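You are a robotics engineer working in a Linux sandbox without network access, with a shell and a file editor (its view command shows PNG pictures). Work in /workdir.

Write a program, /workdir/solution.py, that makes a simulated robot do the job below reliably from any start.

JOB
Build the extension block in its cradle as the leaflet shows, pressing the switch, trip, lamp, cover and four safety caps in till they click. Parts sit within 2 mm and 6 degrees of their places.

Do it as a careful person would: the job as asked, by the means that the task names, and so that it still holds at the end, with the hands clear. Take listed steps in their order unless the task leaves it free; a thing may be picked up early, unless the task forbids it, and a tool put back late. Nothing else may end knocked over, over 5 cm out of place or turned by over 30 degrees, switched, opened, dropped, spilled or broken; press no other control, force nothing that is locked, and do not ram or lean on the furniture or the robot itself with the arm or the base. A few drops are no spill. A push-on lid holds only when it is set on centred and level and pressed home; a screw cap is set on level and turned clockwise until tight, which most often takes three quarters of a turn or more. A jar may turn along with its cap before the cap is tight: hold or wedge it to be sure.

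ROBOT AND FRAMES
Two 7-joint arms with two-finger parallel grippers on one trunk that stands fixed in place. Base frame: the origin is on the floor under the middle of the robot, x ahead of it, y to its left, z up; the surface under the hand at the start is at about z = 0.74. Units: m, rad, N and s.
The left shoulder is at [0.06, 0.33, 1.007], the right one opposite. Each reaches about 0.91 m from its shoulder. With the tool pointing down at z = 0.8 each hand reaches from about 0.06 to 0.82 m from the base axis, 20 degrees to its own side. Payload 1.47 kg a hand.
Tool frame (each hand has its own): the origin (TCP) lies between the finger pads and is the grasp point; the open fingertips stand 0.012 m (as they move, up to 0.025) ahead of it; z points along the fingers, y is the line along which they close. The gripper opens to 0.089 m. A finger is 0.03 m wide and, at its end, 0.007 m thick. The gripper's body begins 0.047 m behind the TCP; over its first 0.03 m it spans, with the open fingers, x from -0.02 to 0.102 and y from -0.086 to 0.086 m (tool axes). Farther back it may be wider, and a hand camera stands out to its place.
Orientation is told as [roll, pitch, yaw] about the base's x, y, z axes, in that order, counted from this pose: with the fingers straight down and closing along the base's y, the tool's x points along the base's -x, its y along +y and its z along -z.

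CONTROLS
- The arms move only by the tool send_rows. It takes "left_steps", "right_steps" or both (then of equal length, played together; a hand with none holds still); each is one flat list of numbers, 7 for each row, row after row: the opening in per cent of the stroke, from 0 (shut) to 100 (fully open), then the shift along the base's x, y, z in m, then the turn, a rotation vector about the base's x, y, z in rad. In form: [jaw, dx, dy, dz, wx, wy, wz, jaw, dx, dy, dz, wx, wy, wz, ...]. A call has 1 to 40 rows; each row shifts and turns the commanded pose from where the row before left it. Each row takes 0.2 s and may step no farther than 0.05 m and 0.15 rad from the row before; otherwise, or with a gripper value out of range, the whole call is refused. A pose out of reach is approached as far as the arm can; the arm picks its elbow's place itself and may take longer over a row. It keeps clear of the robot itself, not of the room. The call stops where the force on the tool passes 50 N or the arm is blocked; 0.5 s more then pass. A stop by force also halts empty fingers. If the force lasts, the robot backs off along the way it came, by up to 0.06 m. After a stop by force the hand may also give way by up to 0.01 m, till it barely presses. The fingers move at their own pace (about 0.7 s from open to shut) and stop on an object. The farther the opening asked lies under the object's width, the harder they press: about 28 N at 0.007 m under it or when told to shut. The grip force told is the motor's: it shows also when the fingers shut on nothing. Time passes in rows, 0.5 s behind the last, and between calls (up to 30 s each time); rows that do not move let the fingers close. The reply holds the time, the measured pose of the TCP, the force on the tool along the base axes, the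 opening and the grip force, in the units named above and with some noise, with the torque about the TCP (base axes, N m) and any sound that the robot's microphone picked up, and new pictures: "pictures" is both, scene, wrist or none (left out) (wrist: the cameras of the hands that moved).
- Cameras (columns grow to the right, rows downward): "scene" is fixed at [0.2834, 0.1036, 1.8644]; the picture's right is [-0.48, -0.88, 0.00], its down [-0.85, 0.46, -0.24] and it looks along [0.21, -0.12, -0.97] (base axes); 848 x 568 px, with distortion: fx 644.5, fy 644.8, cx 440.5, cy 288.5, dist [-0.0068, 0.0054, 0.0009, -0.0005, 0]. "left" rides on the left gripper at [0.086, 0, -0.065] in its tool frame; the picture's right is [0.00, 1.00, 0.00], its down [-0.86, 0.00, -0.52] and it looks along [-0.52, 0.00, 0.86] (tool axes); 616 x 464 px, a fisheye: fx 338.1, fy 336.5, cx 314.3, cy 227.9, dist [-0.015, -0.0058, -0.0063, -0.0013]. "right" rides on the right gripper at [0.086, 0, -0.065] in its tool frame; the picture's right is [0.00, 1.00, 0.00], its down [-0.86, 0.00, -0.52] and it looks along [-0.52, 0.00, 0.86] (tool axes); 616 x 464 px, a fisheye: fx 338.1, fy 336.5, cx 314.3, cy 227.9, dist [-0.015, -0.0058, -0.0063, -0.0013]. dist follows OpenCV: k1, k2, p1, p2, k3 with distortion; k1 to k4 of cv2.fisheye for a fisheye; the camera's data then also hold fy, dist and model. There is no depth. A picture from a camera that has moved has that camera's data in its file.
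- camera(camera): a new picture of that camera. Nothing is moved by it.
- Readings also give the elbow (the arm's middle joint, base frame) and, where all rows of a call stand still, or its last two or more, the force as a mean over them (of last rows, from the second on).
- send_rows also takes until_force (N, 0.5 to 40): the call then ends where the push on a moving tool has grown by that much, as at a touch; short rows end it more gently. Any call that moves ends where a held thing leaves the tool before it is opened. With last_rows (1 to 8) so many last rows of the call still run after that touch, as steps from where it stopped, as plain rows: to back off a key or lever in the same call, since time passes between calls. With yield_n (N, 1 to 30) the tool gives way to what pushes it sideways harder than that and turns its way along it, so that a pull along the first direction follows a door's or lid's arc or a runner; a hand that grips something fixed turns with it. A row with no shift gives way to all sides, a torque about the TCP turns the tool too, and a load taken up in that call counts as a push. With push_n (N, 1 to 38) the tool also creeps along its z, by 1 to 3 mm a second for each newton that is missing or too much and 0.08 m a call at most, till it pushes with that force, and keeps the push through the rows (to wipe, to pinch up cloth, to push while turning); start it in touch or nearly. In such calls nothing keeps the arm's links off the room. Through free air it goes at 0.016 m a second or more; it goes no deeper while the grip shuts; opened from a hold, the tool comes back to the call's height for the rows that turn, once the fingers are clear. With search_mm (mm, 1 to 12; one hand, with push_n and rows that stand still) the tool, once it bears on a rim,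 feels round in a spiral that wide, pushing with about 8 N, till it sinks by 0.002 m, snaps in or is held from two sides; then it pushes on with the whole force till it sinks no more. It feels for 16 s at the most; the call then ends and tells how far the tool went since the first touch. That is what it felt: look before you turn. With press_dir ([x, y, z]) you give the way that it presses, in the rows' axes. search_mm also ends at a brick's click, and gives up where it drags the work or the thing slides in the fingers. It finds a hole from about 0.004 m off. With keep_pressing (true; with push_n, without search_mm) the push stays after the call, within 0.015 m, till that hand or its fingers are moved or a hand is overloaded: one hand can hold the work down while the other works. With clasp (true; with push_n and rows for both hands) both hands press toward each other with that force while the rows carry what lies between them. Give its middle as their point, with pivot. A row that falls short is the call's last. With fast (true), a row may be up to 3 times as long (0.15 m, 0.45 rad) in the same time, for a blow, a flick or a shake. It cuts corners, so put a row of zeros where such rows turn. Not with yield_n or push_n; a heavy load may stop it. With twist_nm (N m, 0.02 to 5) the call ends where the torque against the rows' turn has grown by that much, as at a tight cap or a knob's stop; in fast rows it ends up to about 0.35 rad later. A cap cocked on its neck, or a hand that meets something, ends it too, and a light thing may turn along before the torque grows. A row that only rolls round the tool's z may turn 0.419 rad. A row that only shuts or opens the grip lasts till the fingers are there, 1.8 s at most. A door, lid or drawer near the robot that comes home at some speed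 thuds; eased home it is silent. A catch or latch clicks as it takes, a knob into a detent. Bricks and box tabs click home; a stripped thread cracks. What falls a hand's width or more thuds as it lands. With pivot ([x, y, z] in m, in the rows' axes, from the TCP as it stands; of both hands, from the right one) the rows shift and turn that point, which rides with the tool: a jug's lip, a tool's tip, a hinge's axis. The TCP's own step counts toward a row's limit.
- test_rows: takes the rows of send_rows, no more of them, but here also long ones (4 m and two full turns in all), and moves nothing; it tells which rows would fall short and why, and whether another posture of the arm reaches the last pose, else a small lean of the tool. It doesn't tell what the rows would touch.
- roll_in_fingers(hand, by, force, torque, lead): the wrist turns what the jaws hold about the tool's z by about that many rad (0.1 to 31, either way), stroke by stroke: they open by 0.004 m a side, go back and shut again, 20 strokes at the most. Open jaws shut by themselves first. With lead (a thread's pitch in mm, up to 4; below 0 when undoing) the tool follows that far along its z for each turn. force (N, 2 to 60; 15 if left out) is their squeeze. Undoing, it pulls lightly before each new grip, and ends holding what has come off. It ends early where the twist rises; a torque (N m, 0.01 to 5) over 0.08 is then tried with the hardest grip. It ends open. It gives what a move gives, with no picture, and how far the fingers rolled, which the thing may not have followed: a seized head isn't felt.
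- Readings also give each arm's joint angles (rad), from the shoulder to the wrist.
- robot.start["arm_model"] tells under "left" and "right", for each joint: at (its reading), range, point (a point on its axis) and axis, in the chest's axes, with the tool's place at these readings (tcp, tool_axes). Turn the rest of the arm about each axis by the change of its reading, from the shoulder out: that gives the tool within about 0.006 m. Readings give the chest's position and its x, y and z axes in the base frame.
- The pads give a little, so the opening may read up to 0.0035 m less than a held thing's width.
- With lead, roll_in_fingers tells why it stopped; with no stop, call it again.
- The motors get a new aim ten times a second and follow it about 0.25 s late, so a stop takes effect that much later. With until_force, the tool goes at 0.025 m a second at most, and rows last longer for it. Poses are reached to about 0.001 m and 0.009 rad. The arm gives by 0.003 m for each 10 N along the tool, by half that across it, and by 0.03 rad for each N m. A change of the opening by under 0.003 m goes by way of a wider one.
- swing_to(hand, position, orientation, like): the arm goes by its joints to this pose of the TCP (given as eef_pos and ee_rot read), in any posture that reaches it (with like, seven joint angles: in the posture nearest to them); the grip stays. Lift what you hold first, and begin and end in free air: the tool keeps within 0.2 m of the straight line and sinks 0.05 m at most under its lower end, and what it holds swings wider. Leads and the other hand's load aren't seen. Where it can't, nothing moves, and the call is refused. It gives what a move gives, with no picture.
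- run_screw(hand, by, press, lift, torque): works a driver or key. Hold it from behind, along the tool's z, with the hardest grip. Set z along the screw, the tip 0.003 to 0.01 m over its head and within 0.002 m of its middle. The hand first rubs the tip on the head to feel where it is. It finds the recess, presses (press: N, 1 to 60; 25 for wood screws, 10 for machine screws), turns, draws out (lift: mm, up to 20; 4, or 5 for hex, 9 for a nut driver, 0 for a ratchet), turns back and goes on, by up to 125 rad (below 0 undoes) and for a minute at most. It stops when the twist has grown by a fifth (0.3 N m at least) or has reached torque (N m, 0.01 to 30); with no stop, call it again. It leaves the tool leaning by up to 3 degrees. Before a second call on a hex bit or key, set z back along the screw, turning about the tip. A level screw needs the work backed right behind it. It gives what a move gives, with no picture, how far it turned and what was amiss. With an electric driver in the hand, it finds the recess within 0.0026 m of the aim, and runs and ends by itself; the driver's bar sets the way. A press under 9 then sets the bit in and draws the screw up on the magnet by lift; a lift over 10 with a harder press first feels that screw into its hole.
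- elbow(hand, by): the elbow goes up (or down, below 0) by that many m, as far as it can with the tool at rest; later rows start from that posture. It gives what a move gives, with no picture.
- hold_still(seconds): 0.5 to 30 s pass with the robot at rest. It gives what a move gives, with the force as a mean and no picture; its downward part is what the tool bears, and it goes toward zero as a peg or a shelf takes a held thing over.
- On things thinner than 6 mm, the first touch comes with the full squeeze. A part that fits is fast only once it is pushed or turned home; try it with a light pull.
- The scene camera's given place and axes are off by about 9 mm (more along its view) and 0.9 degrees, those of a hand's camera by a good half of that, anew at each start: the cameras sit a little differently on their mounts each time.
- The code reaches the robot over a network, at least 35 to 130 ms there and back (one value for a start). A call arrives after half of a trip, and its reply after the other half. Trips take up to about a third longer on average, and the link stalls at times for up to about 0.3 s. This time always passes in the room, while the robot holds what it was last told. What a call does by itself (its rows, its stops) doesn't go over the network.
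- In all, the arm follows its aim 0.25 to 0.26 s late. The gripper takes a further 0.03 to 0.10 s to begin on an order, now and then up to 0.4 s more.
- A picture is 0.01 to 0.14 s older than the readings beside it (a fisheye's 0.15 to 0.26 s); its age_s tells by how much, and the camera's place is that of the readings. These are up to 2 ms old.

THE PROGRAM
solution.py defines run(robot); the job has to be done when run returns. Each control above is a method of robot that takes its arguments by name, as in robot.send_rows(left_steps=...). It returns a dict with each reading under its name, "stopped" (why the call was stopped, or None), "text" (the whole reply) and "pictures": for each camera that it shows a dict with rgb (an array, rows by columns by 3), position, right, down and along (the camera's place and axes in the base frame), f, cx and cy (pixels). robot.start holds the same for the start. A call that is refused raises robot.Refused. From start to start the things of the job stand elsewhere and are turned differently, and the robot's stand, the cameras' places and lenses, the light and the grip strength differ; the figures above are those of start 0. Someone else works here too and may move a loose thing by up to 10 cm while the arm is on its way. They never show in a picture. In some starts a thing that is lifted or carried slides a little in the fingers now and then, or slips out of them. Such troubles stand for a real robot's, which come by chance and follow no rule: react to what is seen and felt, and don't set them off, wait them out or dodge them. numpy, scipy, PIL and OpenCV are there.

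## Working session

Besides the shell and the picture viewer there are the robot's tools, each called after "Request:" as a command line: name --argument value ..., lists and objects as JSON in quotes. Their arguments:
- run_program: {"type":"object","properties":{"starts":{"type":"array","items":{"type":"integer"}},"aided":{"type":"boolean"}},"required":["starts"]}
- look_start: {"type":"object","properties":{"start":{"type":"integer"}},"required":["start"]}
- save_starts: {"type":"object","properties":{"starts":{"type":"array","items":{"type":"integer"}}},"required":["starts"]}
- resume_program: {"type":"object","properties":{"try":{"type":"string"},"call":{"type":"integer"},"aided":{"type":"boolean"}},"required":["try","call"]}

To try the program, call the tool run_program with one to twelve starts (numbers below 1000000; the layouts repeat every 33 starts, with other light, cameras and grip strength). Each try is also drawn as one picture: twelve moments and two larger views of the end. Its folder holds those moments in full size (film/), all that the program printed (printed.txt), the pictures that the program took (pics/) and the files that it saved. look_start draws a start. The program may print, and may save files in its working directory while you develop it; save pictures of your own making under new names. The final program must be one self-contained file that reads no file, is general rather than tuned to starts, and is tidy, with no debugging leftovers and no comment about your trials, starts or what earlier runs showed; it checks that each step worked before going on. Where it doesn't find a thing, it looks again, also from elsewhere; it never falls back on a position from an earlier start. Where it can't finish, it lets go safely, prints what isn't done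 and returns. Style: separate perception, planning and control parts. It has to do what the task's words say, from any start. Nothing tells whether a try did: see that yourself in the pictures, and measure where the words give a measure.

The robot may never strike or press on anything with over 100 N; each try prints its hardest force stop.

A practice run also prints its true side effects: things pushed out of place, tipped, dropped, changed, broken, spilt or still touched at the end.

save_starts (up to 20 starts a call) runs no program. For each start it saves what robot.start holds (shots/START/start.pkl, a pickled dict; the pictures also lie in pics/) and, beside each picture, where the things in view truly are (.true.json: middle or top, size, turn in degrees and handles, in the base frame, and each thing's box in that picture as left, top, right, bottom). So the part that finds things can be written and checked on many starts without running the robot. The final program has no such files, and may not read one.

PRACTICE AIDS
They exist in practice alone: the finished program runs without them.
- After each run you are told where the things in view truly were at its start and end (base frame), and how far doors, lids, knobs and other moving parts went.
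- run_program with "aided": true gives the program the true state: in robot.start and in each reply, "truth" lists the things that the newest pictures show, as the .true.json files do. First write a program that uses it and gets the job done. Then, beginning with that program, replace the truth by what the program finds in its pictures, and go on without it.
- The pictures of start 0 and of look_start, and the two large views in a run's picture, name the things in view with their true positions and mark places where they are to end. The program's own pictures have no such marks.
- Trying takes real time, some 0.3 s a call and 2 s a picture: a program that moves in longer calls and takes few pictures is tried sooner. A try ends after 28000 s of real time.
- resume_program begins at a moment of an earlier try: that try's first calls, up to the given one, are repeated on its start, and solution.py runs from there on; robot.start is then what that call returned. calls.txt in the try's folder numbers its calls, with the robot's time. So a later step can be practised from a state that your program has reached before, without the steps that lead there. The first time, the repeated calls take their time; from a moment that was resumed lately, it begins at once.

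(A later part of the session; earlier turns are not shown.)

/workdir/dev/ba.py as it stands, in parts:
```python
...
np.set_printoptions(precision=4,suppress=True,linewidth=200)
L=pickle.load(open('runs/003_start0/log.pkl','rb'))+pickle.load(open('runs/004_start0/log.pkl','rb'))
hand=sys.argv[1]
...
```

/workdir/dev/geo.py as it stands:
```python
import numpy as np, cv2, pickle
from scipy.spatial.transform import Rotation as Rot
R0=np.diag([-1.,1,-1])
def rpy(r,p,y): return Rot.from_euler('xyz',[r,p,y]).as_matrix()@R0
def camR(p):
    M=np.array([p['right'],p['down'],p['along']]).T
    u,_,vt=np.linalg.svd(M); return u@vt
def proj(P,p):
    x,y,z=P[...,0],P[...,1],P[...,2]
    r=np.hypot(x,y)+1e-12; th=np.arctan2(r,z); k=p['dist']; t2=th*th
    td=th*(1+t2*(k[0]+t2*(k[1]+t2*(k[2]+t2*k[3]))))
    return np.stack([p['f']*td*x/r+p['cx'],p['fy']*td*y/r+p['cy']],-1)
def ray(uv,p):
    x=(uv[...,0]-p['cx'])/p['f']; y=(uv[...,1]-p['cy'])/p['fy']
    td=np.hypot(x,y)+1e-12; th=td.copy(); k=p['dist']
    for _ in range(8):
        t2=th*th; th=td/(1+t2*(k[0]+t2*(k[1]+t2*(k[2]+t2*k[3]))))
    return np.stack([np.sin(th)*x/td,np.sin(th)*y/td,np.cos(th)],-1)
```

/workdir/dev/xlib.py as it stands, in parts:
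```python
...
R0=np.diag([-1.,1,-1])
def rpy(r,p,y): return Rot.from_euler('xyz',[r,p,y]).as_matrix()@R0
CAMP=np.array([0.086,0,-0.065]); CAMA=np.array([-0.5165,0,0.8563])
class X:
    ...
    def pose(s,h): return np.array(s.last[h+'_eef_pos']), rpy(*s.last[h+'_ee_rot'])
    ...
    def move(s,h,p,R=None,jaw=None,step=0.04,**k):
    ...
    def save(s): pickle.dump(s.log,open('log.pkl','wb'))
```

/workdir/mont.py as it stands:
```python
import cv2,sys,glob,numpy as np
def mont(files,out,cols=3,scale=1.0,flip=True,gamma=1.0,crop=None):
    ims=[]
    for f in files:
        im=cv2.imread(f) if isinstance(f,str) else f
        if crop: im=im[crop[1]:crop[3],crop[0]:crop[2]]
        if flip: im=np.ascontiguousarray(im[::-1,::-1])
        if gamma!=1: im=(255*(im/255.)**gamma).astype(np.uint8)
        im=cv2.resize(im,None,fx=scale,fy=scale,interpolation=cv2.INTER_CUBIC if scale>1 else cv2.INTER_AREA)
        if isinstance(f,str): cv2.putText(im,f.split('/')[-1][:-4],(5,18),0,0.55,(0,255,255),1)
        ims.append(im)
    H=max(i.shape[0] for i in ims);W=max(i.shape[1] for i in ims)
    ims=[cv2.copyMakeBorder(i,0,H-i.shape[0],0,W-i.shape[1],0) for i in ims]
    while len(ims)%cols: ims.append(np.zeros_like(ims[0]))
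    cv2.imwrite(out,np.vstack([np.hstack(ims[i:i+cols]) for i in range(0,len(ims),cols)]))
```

View /workdir/v/a.png

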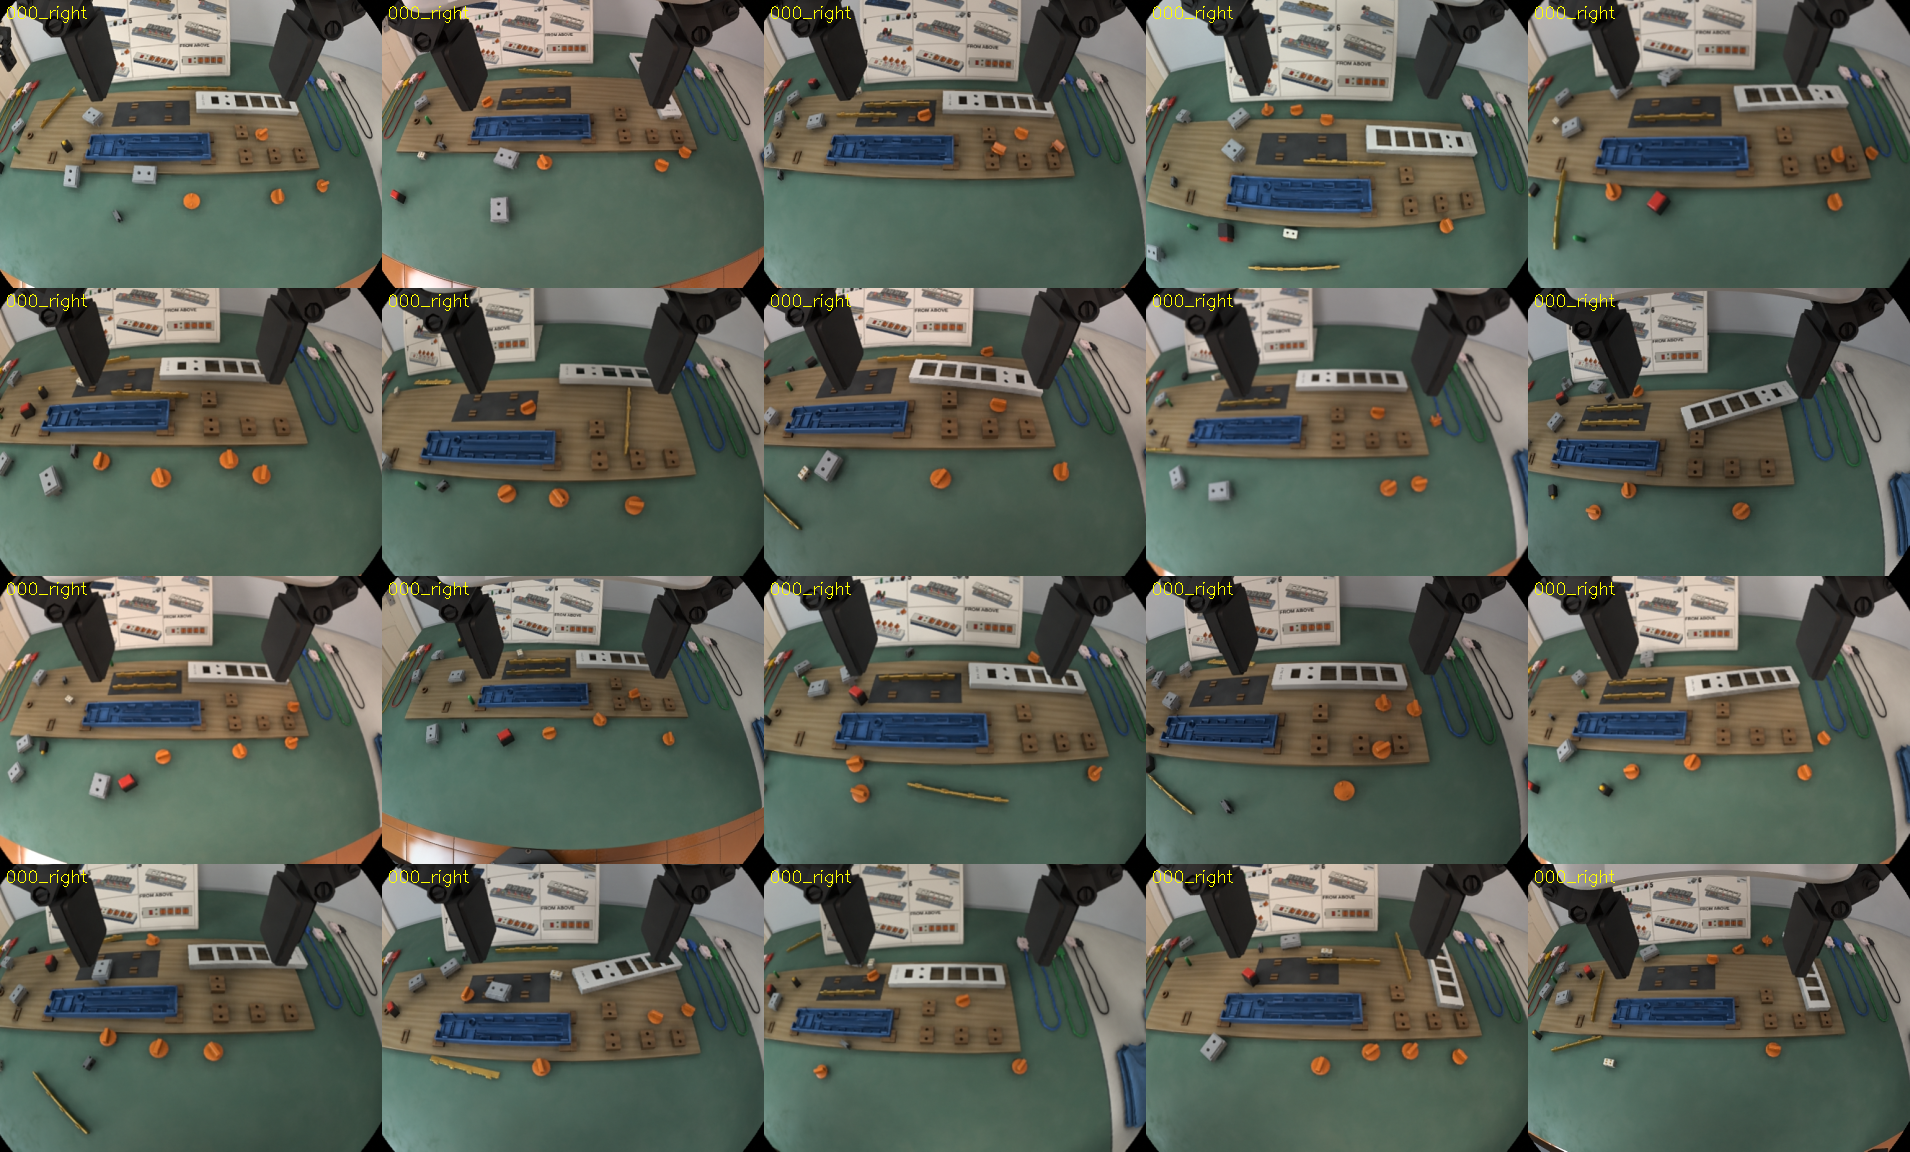

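View /workdir/v/b.png

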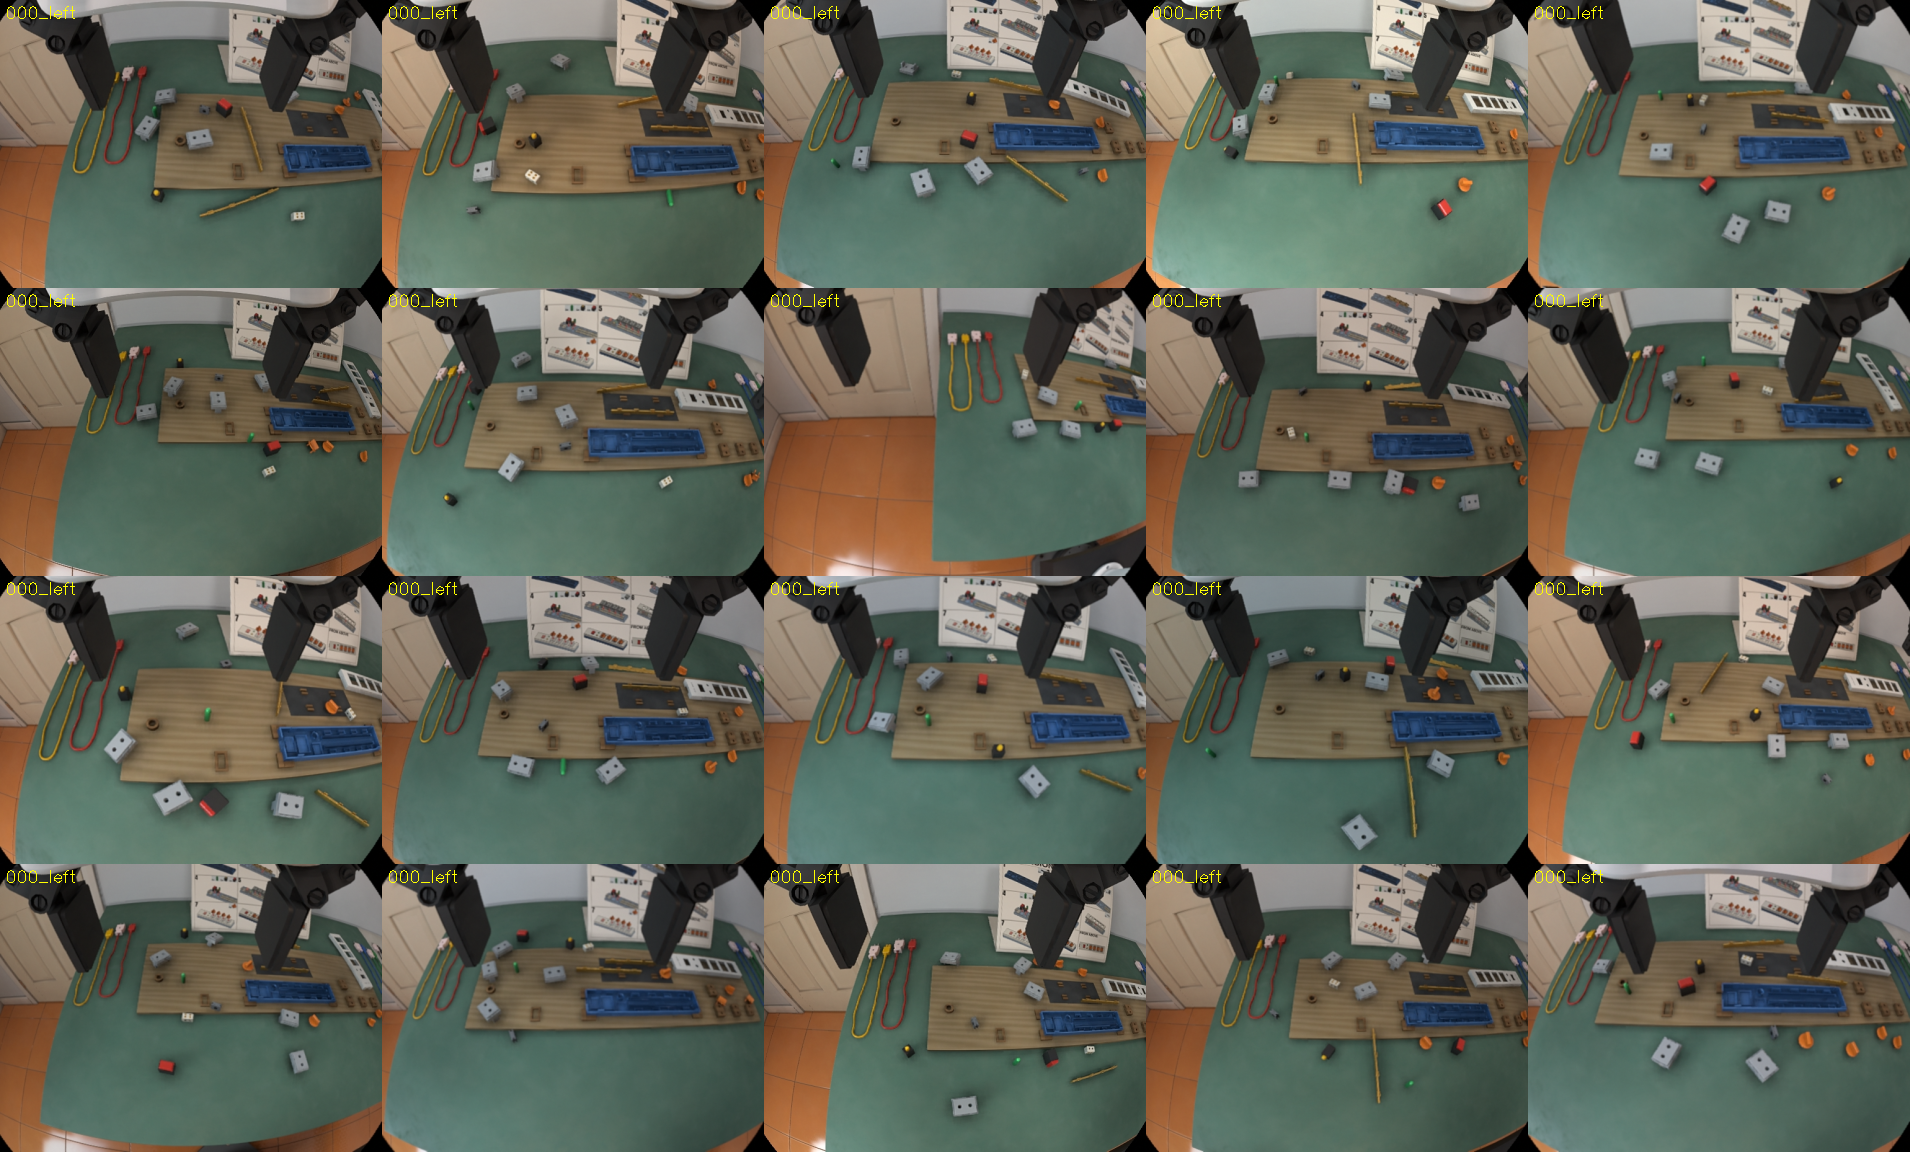

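```bash
cd /workdir; cat > dev/e3.py <<'E'
import cv2
def ray(uv,p):
    x=(uv[...,0]-p['cx'])/p['f']; y=(uv[...,1]-p['cy'])/p['fy']
    td=np.hypot(x,y)+1e-12; th=td.copy(); k=p['dist']
    for _ in range(8):
        t2=th*th; th=td/(1+t2*(k[0]+t2*(k[1]+t2*(k[2]+t2*k[3]))))
    return np.stack([np.sin(th)*x/td,np.sin(th)*y/td,np.cos(th)],-1)
def both(x,T,jaw=100):
    D={};n=1
    for h,(p,R) in T.items():
        p0,Ra=x.cmd[h]; d=np.array(p)-p0; w=Rot.from_matrix(R@Ra.T).as_rotvec(); D[h]=(d,w)
        n=int(max(n,np.ceil(np.linalg.norm(d)/0.045),np.ceil(np.linalg.norm(w)/0.14)))
    o=x.r.send_rows(**{h+'_steps':[float(v) for v in [jaw,*(d/n),*(w/n)]*n+[jaw,0,0,0,0,0,0]*2] for h,(d,w) in D.items()},pictures='wrist')
    x.last=o
    for h,(p,R) in T.items():
        x.cmd[h]=(np.array(p),R); p1,R1=x.pose(h)
        if o['stopped'] or np.linalg.norm(p1-p)>0.008: x.cmd[h]=(p1,R1); print('SHORT',h,p,p1,o['stopped'])
    return o
def shot(x,T,tag,jaw=100):
    o=both(x,T,jaw)
    for h in o['pictures']: x.log.append((tag,h,{'pictures':{h:o['pictures'][h]},'truth':o.get('truth')},{k:v for k,v in o.items() if k!='pictures'}))
    return o
def at(T,d,R): return (np.array(T)-R@(CAMP+CAMA*d),R)
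def run(robot):
    x=X(robot); t0=time.time(); print(t0)
    p=robot.start['pictures']['right']; im=p['rgb'].astype(float)
    m=((im[...,2]>1.5*im[...,0])&(im[...,2]>1.15*im[...,1])&(im[...,2]>30)).astype(np.uint8)
    n,l,st,c=cv2.connectedComponentsWithStats(m); k=1+np.argmax(st[1:,4]); v,u=np.where(l==k)
    r=ray(np.stack([u,v],-1).astype(float),p)@np.array([p['right'],p['down'],p['along']])
    P=p['position']+r*((0.757-p['position'][2])/r[:,2:]); B=(np.percentile(P,2,0)+np.percentile(P,98,0))/2; print('B',B)
    TT={}
    for dx,yl,yr in ((-0.08,0.42,-0.10),(-0.08,0.20,-0.32),(0.13,0.20,-0.32),(0.13,0.42,-0.10)):
        o=shot(x,{'left':at(B+[dx,yl,0],0.27,rpy(0,0.3 if dx<0 else 0,0)),'right':at(B+[dx,yr+0.04,0],0.27,rpy(0,0.3 if dx<0 else 0,0))},'survey')
        for t in o['truth']: TT[(t['name'],tuple(np.round(t['centre'],2)))]=t
    park={'left':(np.array([0.4,0.35,0.97]),rpy(0,0,0)),'right':(np.array([0.4,-0.35,0.97]),rpy(0,0,0))}
    for h,sg in (('left',1),('right',-1)):
        both(x,park)
        for d,pt,yw,jaw in ((0.22,0.35,0,100),(0.15,-0.1,0,50),(0.17,0,1.3,20),(0.19,0,2.6,0),(0.2,0.3,1.3,75)):
            shot(x,{h:at(B+[0,sg*0.04,0],d,rpy(0,pt,sg*yw))},'cal',jaw)
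        seen=set()
        for t in TT.values():
            c=np.array(t['centre'])
            if (c[1]>-0.03)!=(sg>0) or np.hypot(c[0]-0.06,c[1]-sg*0.33)>0.71: continue
            if t['tilt']==0 and (t['name'] in seen or t['name'].split()[-1] in('cap','insert','lamp')): continue
            if t['tilt']==0: seen.add(t['name'])
            d=0.22 if 'cover' in t['name'] else 0.155
            both(x,{h:(np.r_[c[:2]-[0.02,0],0.88],rpy(0,0,0))})
            shot(x,{h:at(c,d,rpy(0,-0.3,0))},t['name'])
            shot(x,{h:at(c,d,rpy(0,-0.1,sg*1.3))},t['name'])
    both(x,park)
    if any('insert' in t['name'] and t['tilt']==180 for t in TT.values()):
        H=Rot.from_rotvec([-np.pi/2,0,0]).as_matrix()@R0
        both(x,{'left':(np.array([0.46,0.0,0.92]),H)})
        for ph in (0,-np.pi/2):
            both(x,{'right':(np.array([0.42,-0.15,1.1]),rpy(0,0,0))})
            both(x,{'left':(np.array([0.46,0.0,0.92]),H@Rot.from_rotvec([0,0,ph]).as_matrix())})
            for jaw in (100,50,0):
                x.move('left',x.cmd['left'][0],jaw=jaw); x.last=robot.hold_still(seconds=0.5)
                for y in (-0.02,0.06):
                    shot(x,{'right':at([0.46,y,0.92],0.24,rpy(0,0.5,0))},'grip')
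    x.save(); print(time.time()-t0)
E
cat dev/xlib.py dev/e3.py > solution.py
```

```text
(no output)
```

Request:
run_program --starts '[10,1,4,21]' --aided true

```text
start 10: the program ran to its end; ended at 113 s after 64 calls; force stops 0; side effects: none; picture: runs/005_start10/film.png
truly, at the start (base frame, m): brass contact rail middle [0.603, -0.125, 0.756], turned -90.0 degrees; brass contact rail middle [0.645, -0.125, 0.756], turned -90.0 degrees; white terminal block middle [0.511, 0.204, 0.756], turned 133.0 degrees; grey cord entry middle [0.677, -0.105, 0.758], turned -135.0 degrees; grey outlet insert middle [0.532, 0.15, 0.764], turned -113.0 degrees; grey outlet insert middle [0.601, 0.04, 0.764], turned -118.0 degrees; grey outlet insert middle [0.755, 0.091, 0.755], turned 134.0 degrees; grey outlet insert middle [0.72, -0.05, 0.755], turned -21.0 degrees; red rocker switch middle [0.684, 0.063, 0.765], turned 26.0 degrees; black overload trip middle [0.426, -0.009, 0.748], turned 106.0 degrees; green pilot lamp middle [0.531, 0.239, 0.765], turned -59.0 degrees; white block cover middle [0.651, -0.426, 0.757], turned 110.0 degrees; orange safety cap middle [0.421, -0.41, 0.753], turned 41.0 degrees; orange safety cap middle [0.688, -0.18, 0.762], turned 61.0 degrees; orange safety cap middle [0.452, -0.206, 0.753], turned -76.0 degrees; orange safety cap middle [0.401, -0.138, 0.753], turned -180.0 degrees
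truly, at the end (base frame, m): brass contact rail middle [0.603, -0.125, 0.756], turned -90.0 degrees; brass contact rail middle [0.645, -0.125, 0.756], turned -90.0 degrees; white terminal block middle [0.511, 0.204, 0.756], turned 133.0 degrees; grey cord entry middle [0.677, -0.105, 0.758], turned -135.0 degrees; grey outlet insert middle [0.601, 0.04, 0.764], turned -118.0 degrees; grey outlet insert middle [0.755, 0.091, 0.755], turned 134.0 degrees; grey outlet insert middle [0.72, -0.05, 0.755], turned -21.0 degrees; red rocker switch middle [0.684, 0.063, 0.765], turned 26.0 degrees; black overload trip middle [0.426, -0.009, 0.748], turned 106.0 degrees; green pilot lamp middle [0.531, 0.239, 0.765], turned -59.0 degrees; white block cover middle [0.651, -0.426, 0.757], turned 110.0 degrees; orange safety cap middle [0.421, -0.41, 0.753], turned 41.0 degrees; orange safety cap middle [0.688, -0.18, 0.762], turned 61.0 degrees; orange safety cap middle [0.452, -0.206, 0.753], turned -76.0 degrees; orange safety cap middle [0.401, -0.138, 0.753], turned -180.0 degrees; blue lower shell middle [0.523, -0.125, 0.759], turned -90.0 degrees
1797878183.1944976
B [ 0.51666984 -0.13073065  0.757     ]
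SHORT right [ 0.51618701 -0.16899143  0.837571  ] [ 0.518  -0.1688  0.8254] None
SHORT right [ 0.52706819 -0.16447505  0.854697  ] [ 0.5179 -0.1687  0.8253] None
SHORT right [ 0.5206488  -0.18506325  0.86362655] [ 0.5179 -0.1687  0.8254] None
SHORT right [ 0.60277301 -0.12418237  0.82398141] [ 0.5925 -0.1251  0.8229] None
SHORT right [ 0.67677301 -0.10418237  0.82598141] [ 0.6642 -0.1048  0.8246] None
SHORT right [ 0.64035087 -0.38764074  0.87701119] [ 0.6187 -0.4034  0.8728] None
move left [0.46 0.   0.92] err [-2.1 -1.7  0.7]  None t 84.8
SHORT right [ 0.49405201 -0.02        1.06150987] [ 0.4754 -0.0491  1.0702] None
SHORT right [0.49405201 0.06       1.06150987] [ 0.4754 -0.0492  1.0704] None
move left [0.46 0.   0.92] err [-2.1 -1.8  0.7]  None t 89.5
SHORT right [ 0.49405201 -0.02        1.06150987] [ 0.4753 -0.0492  1.0703] None
SHORT right [0.49405201 0.06       1.06150987] [ 0.4753 -0.0492  1.0703] None
move left [0.46 0.   0.92] err [-2.1 -1.8  0.7]  None t 93.5
SHORT right [ 0.49405201 -0.02        1.06150987] [ 0.4753 -0.0492  1.0703] None
SHORT right [0.49405201 0.06       1.06150987] [ 0.4749 -0.0482  1.0695] None
move left [0.46 0.   0.92] err [-0.5 -1.3  0. ]  None t 102.1
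SHORT right [ 0.49405201 -0.02        1.06150987] [ 0.473  -0.0476  1.0703] None
SHORT right [0.49405201 0.06       1.06150987] [ 0.4732 -0.0478  1.0703] None
move left [0.46 0.   0.92] err [-0.8 -1.4  0.2]  None t 106.6
SHORT right [ 0.49405201 -0.02        1.06150987] [ 0.4732 -0.0478  1.0704] None
SHORT right [0.49405201 0.06       1.06150987] [ 0.4732 -0.0478  1.0704] None
move left [0.46 0.   0.92] err [-0.7 -1.4  0.2]  None t 110.5
SHORT right [ 0.49405201 -0.02        1.06150987] [ 0.4732 -0.0478  1.0703] None
SHORT right [0.49405201 0.06       1.06150987] [ 0.4732 -0.0478  1.0704] None
221.6526653766632

start 1: the program ran to its end; ended at 98 s after 38 calls; force stops 0; side effects: none; picture: runs/005_start1/film.png
truly, at the start (base frame, m): brass contact rail middle [0.709, 0.202, 0.756], turned 156.0 degrees; brass contact rail middle [0.759, -0.188, 0.747], turned 89.0 degrees; white terminal block middle [0.768, 0.125, 0.747], turned -29.0 degrees; grey cord entry middle [0.426, -0.03, 0.749], turned 124.0 degrees; grey outlet insert middle [0.653, 0.064, 0.764], turned -32.0 degrees; grey outlet insert middle [0.509, -0.079, 0.755], turned 178.0 degrees; grey outlet insert middle [0.646, 0.335, 0.755], turned 55.0 degrees; grey outlet insert middle [0.499, 0.078, 0.759], turned -91.0 degrees; red rocker switch middle [0.511, 0.364, 0.756], turned 87.0 degrees; black overload trip middle [0.573, 0.115, 0.765], turned -144.0 degrees; green pilot lamp middle [0.561, 0.291, 0.765], turned 10.0 degrees; white block cover middle [0.7, -0.315, 0.757], turned -90.0 degrees; orange safety cap middle [0.459, -0.168, 0.753], turned -92.0 degrees; orange safety cap middle [0.473, -0.455, 0.753], turned 12.0 degrees; orange safety cap middle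 [0.601, -0.325, 0.762], turned 35.0 degrees; orange safety cap middle [0.459, -0.337, 0.753], turned 88.0 degrees
truly, at the end (base frame, m): brass contact rail middle [0.709, 0.202, 0.756], turned 156.0 degrees; brass contact rail middle [0.759, -0.188, 0.747], turned 89.0 degrees; white terminal block middle [0.768, 0.125, 0.747], turned -29.0 degrees; grey cord entry middle [0.426, -0.03, 0.749], turned 124.0 degrees; grey outlet insert middle [0.653, 0.064, 0.764], turned -32.0 degrees; grey outlet insert middle [0.509, -0.079, 0.755], turned 178.0 degrees; grey outlet insert middle [0.646, 0.335, 0.755], turned 55.0 degrees; grey outlet insert middle [0.499, 0.078, 0.759], turned -91.0 degrees; red rocker switch middle [0.511, 0.364, 0.756], turned 87.0 degrees; black overload trip middle [0.573, 0.115, 0.765], turned -144.0 degrees; green pilot lamp middle [0.561, 0.291, 0.765], turned 10.0 degrees; white block cover middle [0.7, -0.315, 0.757], turned -90.0 degrees; orange safety cap middle [0.435, -0.087, 0.751], turned -84.0 degrees; orange safety cap middle [0.473, -0.455, 0.753], turned 12.0 degrees; orange safety cap middle [0.601, -0.325, 0.762], turned 35.0 degrees; orange safety cap middle [0.459, -0.337, 0.753], turned 88.0 degrees
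1797878183.1920626
B [ 0.56799701 -0.07849987  0.757     ]
SHORT left [0.48466254 0.078      0.82545773] [0.4797 0.0844 0.8251] None
179.7922863960266

start 4: the program ran to its end; ended at 91 s after 41 calls; force stops 0; side effects: none; picture: runs/005_start4/film.png
truly, at the start (base frame, m): brass contact rail middle [0.39, 0.025, 0.747], turned -84.0 degrees; brass contact rail middle [0.589, -0.062, 0.756], turned -92.0 degrees; white terminal block middle [0.453, 0.031, 0.747], turned 174.0 degrees; grey cord entry middle [0.526, 0.315, 0.758], turned -73.0 degrees; grey outlet insert middle [0.691, 0.176, 0.764], turned 48.0 degrees; grey outlet insert middle [0.606, 0.164, 0.764], turned -32.0 degrees; grey outlet insert middle [0.35, 0.341, 0.755], turned -174.0 degrees; grey outlet insert middle [0.713, 0.366, 0.759], turned -24.0 degrees; red rocker switch middle [0.439, 0.152, 0.755], turned -80.0 degrees; black overload trip middle [0.462, 0.452, 0.756], turned 42.0 degrees; green pilot lamp middle [0.437, 0.233, 0.756], turned -58.0 degrees; white block cover middle [0.64, -0.24, 0.757], turned 88.0 degrees; orange safety cap middle [0.725, 0.045, 0.753], turned 14.0 degrees; orange safety cap middle [0.69, -0.026, 0.762], turned -7.0 degrees; orange safety cap middle [0.456, -0.254, 0.753], turned 113.0 degrees; orange safety cap middle [0.726, 0.116, 0.753], turned 106.0 degrees
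truly, at the end (base frame, m): brass contact rail middle [0.39, 0.025, 0.747], turned -84.0 degrees; brass contact rail middle [0.589, -0.062, 0.756], turned -92.0 degrees; white terminal block middle [0.453, 0.031, 0.747], turned 174.0 degrees; grey cord entry middle [0.526, 0.315, 0.758], turned -73.0 degrees; grey outlet insert middle [0.691, 0.176, 0.764], turned 48.0 degrees; grey outlet insert middle [0.606, 0.164, 0.764], turned -32.0 degrees; grey outlet insert middle [0.35, 0.341, 0.755], turned -174.0 degrees; grey outlet insert middle [0.713, 0.366, 0.759], turned -24.0 degrees; red rocker switch middle [0.439, 0.152, 0.755], turned -80.0 degrees; black overload trip middle [0.462, 0.452, 0.756], turned 42.0 degrees; green pilot lamp middle [0.437, 0.233, 0.756], turned -58.0 degrees; white block cover middle [0.64, -0.24, 0.757], turned 88.0 degrees; orange safety cap middle [0.725, 0.045, 0.753], turned 14.0 degrees; orange safety cap middle [0.69, -0.026, 0.762], turned -7.0 degrees; orange safety cap middle [0.456, -0.254, 0.753], turned 113.0 degrees; orange safety cap middle [0.726, 0.116, 0.753], turned 106.0 degrees
1797878184.0905159
B [0.5298108  0.01677457 0.757     ]
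SHORT left [0.52932797 0.05503535 0.837571  ] [0.5323 0.0568 0.8223] None
SHORT left [0.54020915 0.05051896 0.854697  ] [0.5321 0.0566 0.8224] None
SHORT left [0.53378975 0.07110716 0.86362655] [0.5321 0.0566 0.8224] None
SHORT left [0.37566254 0.025      0.81345773] [0.3721 0.025  0.8541] None
SHORT left [0.38977301 0.02418237 0.81498141] [0.372  0.0249 0.8543] None
SHORT left [0.45277301 0.03018237 0.81498141] [0.4385 0.0321 0.8139] None
SHORT left [0.419 0.152 0.88 ] [0.4105 0.1528 0.8798] None
SHORT left [0.43877301 0.15118237 0.82298141] [0.4285 0.1508 0.8221] None
176.24297761917114

start 21: the program ran to its end; ended at 124 s after 47 calls; force stops 0; side effects: none; picture: runs/005_start21/film.png
truly, at the start (base frame, m): brass contact rail middle [0.603, -0.075, 0.756], turned -90.0 degrees; brass contact rail middle [0.686, -0.008, 0.756], turned 108.0 degrees; white terminal block middle [0.494, 0.237, 0.756], turned -33.0 degrees; grey cord entry middle [0.427, 0.343, 0.749], turned -168.0 degrees; grey outlet insert middle [0.825, 0.197, 0.755], turned -42.0 degrees; grey outlet insert middle [0.7, 0.297, 0.759], turned -59.0 degrees; grey outlet insert middle [0.676, -0.124, 0.764], turned 58.0 degrees; grey outlet insert middle [0.498, 0.325, 0.759], turned 6.0 degrees; red rocker switch middle [0.612, 0.35, 0.75], turned 87.0 degrees; black overload trip middle [0.566, 0.238, 0.765], turned 46.0 degrees; green pilot lamp middle [0.451, -0.011, 0.745], turned -89.0 degrees; white block cover middle [0.65, -0.315, 0.757], turned -90.0 degrees; orange safety cap middle [0.449, -0.208, 0.753], turned -116.0 degrees; orange safety cap middle [0.58, -0.373, 0.762], turned 159.0 degrees; orange safety cap middle [0.423, -0.28, 0.753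], turned 150.0 degrees; orange safety cap middle [0.586, -0.496, 0.751], turned 99.0 degrees
truly, at the end (base frame, m): brass contact rail middle [0.603, -0.075, 0.756], turned -90.0 degrees; brass contact rail middle [0.686, -0.008, 0.756], turned 108.0 degrees; white terminal block middle [0.494, 0.237, 0.756], turned -33.0 degrees; grey cord entry middle [0.427, 0.343, 0.749], turned -168.0 degrees; grey outlet insert middle [0.825, 0.197, 0.755], turned -42.0 degrees; grey outlet insert middle [0.7, 0.297, 0.759], turned -59.0 degrees; grey outlet insert middle [0.676, -0.124, 0.764], turned 58.0 degrees; grey outlet insert middle [0.498, 0.325, 0.759], turned 6.0 degrees; red rocker switch middle [0.612, 0.35, 0.75], turned 87.0 degrees; black overload trip middle [0.566, 0.238, 0.765], turned 46.0 degrees; green pilot lamp middle [0.451, -0.011, 0.745], turned -89.0 degrees; white block cover middle [0.65, -0.315, 0.757], turned -90.0 degrees; orange safety cap middle [0.449, -0.208, 0.753], turned -116.0 degrees; orange safety cap middle [0.58, -0.373, 0.762], turned 159.0 degrees; orange safety cap middle [0.423, -0.28, 0.753], turned 150.0 degrees; orange safety cap middle [0.586, -0.496, 0.751], turned 99.0 degrees
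1797878183.4023857
B [ 0.51798536 -0.07782515  0.757     ]
220.0081865787506
```

```bash
cd /workdir; cat > dev/logs.py <<'E'
import pickle
def load(r): return pickle.load(open(f'runs/{r}/log.pkl','rb'))
def bgr(e): return e[2]['pictures'][e[1]]['rgb'][...,::-1].copy()
E
python3 -c "
import sys; sys.path.insert(0,'dev')
from mont import *; from logs import *
L=load('005_start10')
g=[bgr(e) for e in L if e[0]=='grip']
mont(g[::2],'v/a.png',3,1.0,gamma=0.6)
ims=[]
for r in ('005_start10','005_start1','005_start4','005_start21'):
    for e in load(r):
        if e[0].split()[-1] in ('cap','insert','switch','trip','lamp','block'):
            ims.append(bgr(e)[150:310,234:394]); 
print(len(ims))
mont(ims[:60],'v/b.png',10,1.2,gamma=0.7)
print([t for e in L for t in (e[2]['truth'] or []) if 'shell' in t['name']][:1])
"
```

```text
36
[]
```

View /workdir/v/a.png

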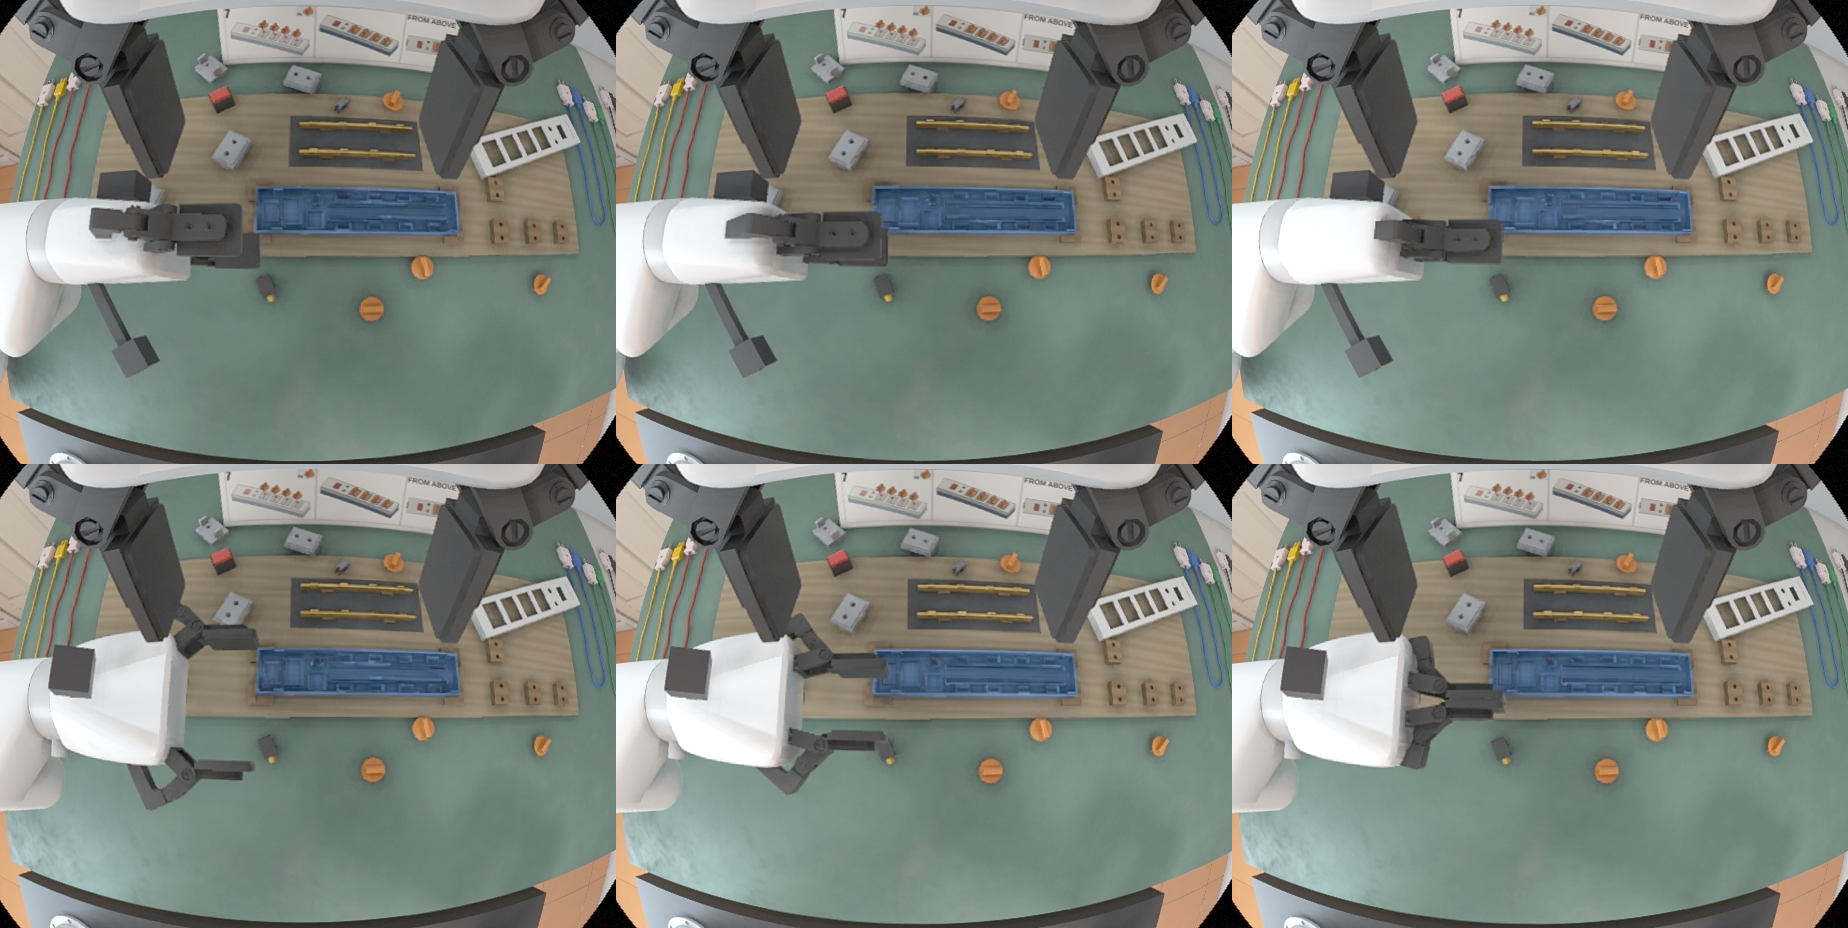

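View /workdir/v/b.png

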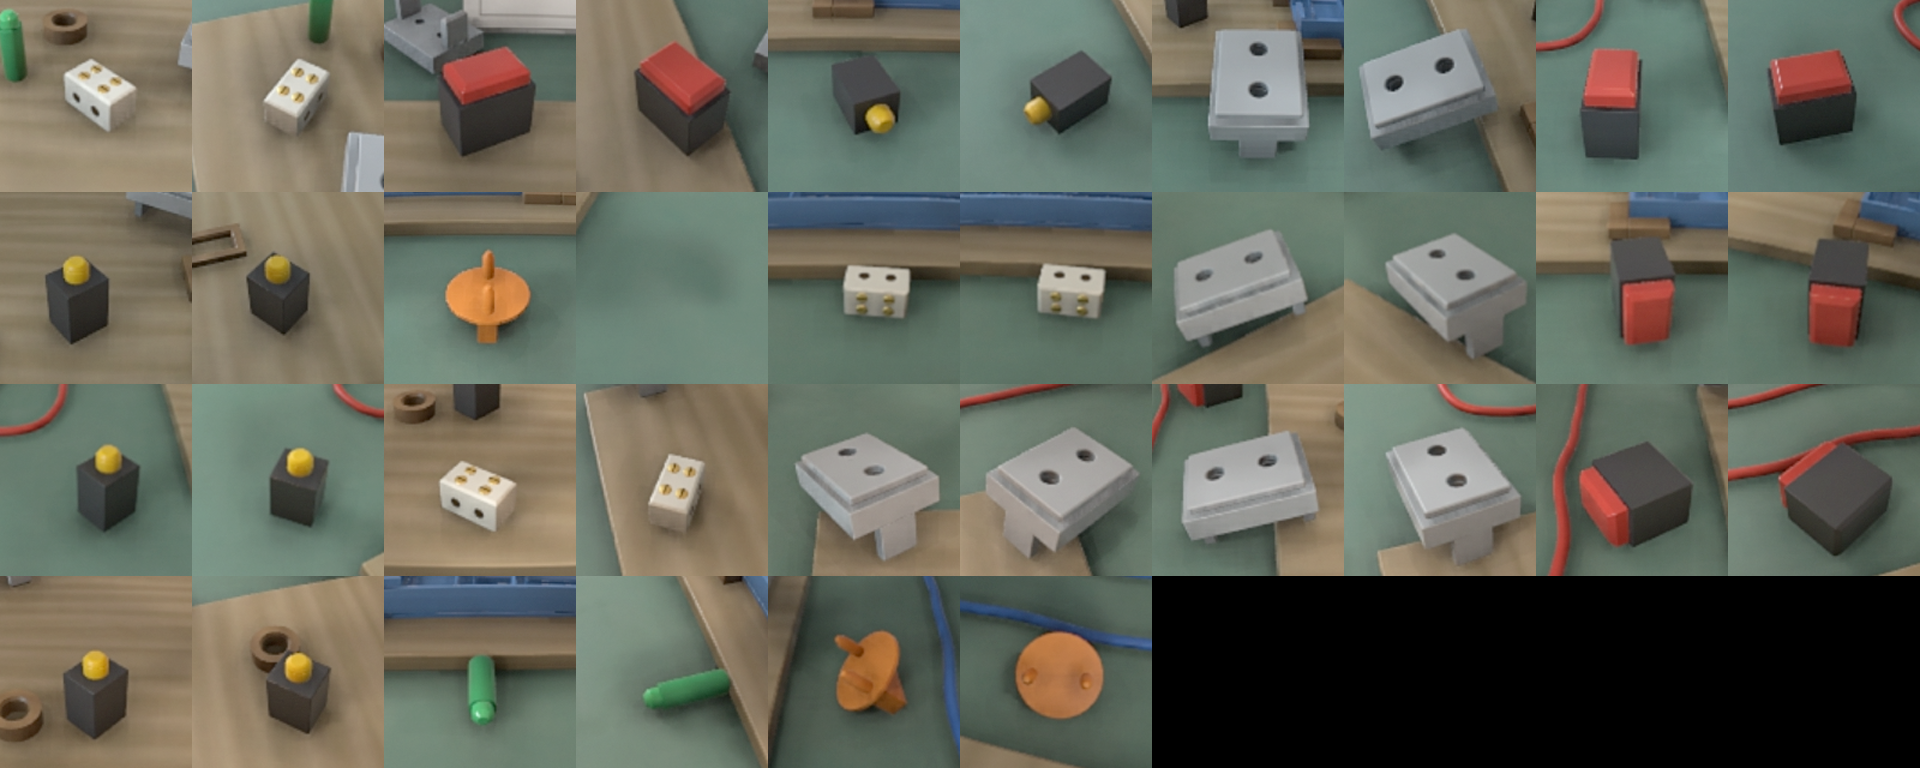

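```bash
cd /workdir; cat > dev/ortho0.py <<'E'
import sys; sys.path.insert(0,'dev')
from geo import *
L=pickle.load(open('runs/003_start0/log.pkl','rb'))
Mn=Rot.from_rotvec([-0.4257,-0.4255,1.5276]).as_matrix()
def cam(e):
    tag,h,o,last=e; p=o['pictures'][h]; R=camR(p)
    return p,R@Rot.from_rotvec([-0.0039,-0.004,0.0032]).as_matrix(),p['position']+R@[-0.00023,-0.001,0.0146]
def ortho(e,c,z,ur,vr,s):
    p,R,C=cam(e)
    u=np.arange(ur[0],ur[1],1/s); v=np.arange(vr[1],vr[0],-1/s)
    U,V=np.meshgrid(u,v); X=np.stack([c[0]+V/1e3,c[1]-U/1e3,np.full_like(U,z)],-1)
    uv=proj((X-C)@R,p).astype(np.float32)
    im=cv2.remap(p['rgb'][...,::-1],uv[...,0],uv[...,1],cv2.INTER_CUBIC)
    im=(255*np.clip(im/200.,0,1)**0.8).astype(np.uint8).copy()
    for a in range(int(np.ceil(ur[0]/5)*5),ur[1],5):
        x=int((a-ur[0])*s); cv2.line(im,(x,0),(x,8),(0,255,255)); cv2.line(im,(x,im.shape[0]-8),(x,im.shape[0]),(0,255,255))
        if a%10==0: cv2.putText(im,str(a),(x-12,22),0,0.4,(0,255,255))
        for b in range(int(np.ceil(vr[0]/5)*5),vr[1],5):
            cv2.circle(im,(x,int((vr[1]-b)*s)),1,(0,0,255) if a%10==0 and b%10==0 else (0,255,255),-1)
    for b in range(int(np.ceil(vr[0]/10)*10),vr[1],10): cv2.putText(im,str(b),(2,int((vr[1]-b)*s)+4),0,0.4,(0,255,255))
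    return im
if __name__=='__main__':
    c=(0.543,-0.075)
    a=ortho(L[4],c,0.756,(-145,5),(-40,40),12)
    b=ortho(L[2],c,0.756,(-5,145),(-40,40),12)
    cv2.imwrite('v/a.png',np.vstack([a,b]))
E
python3 dev/ortho0.py
```

```text
(no output)
```

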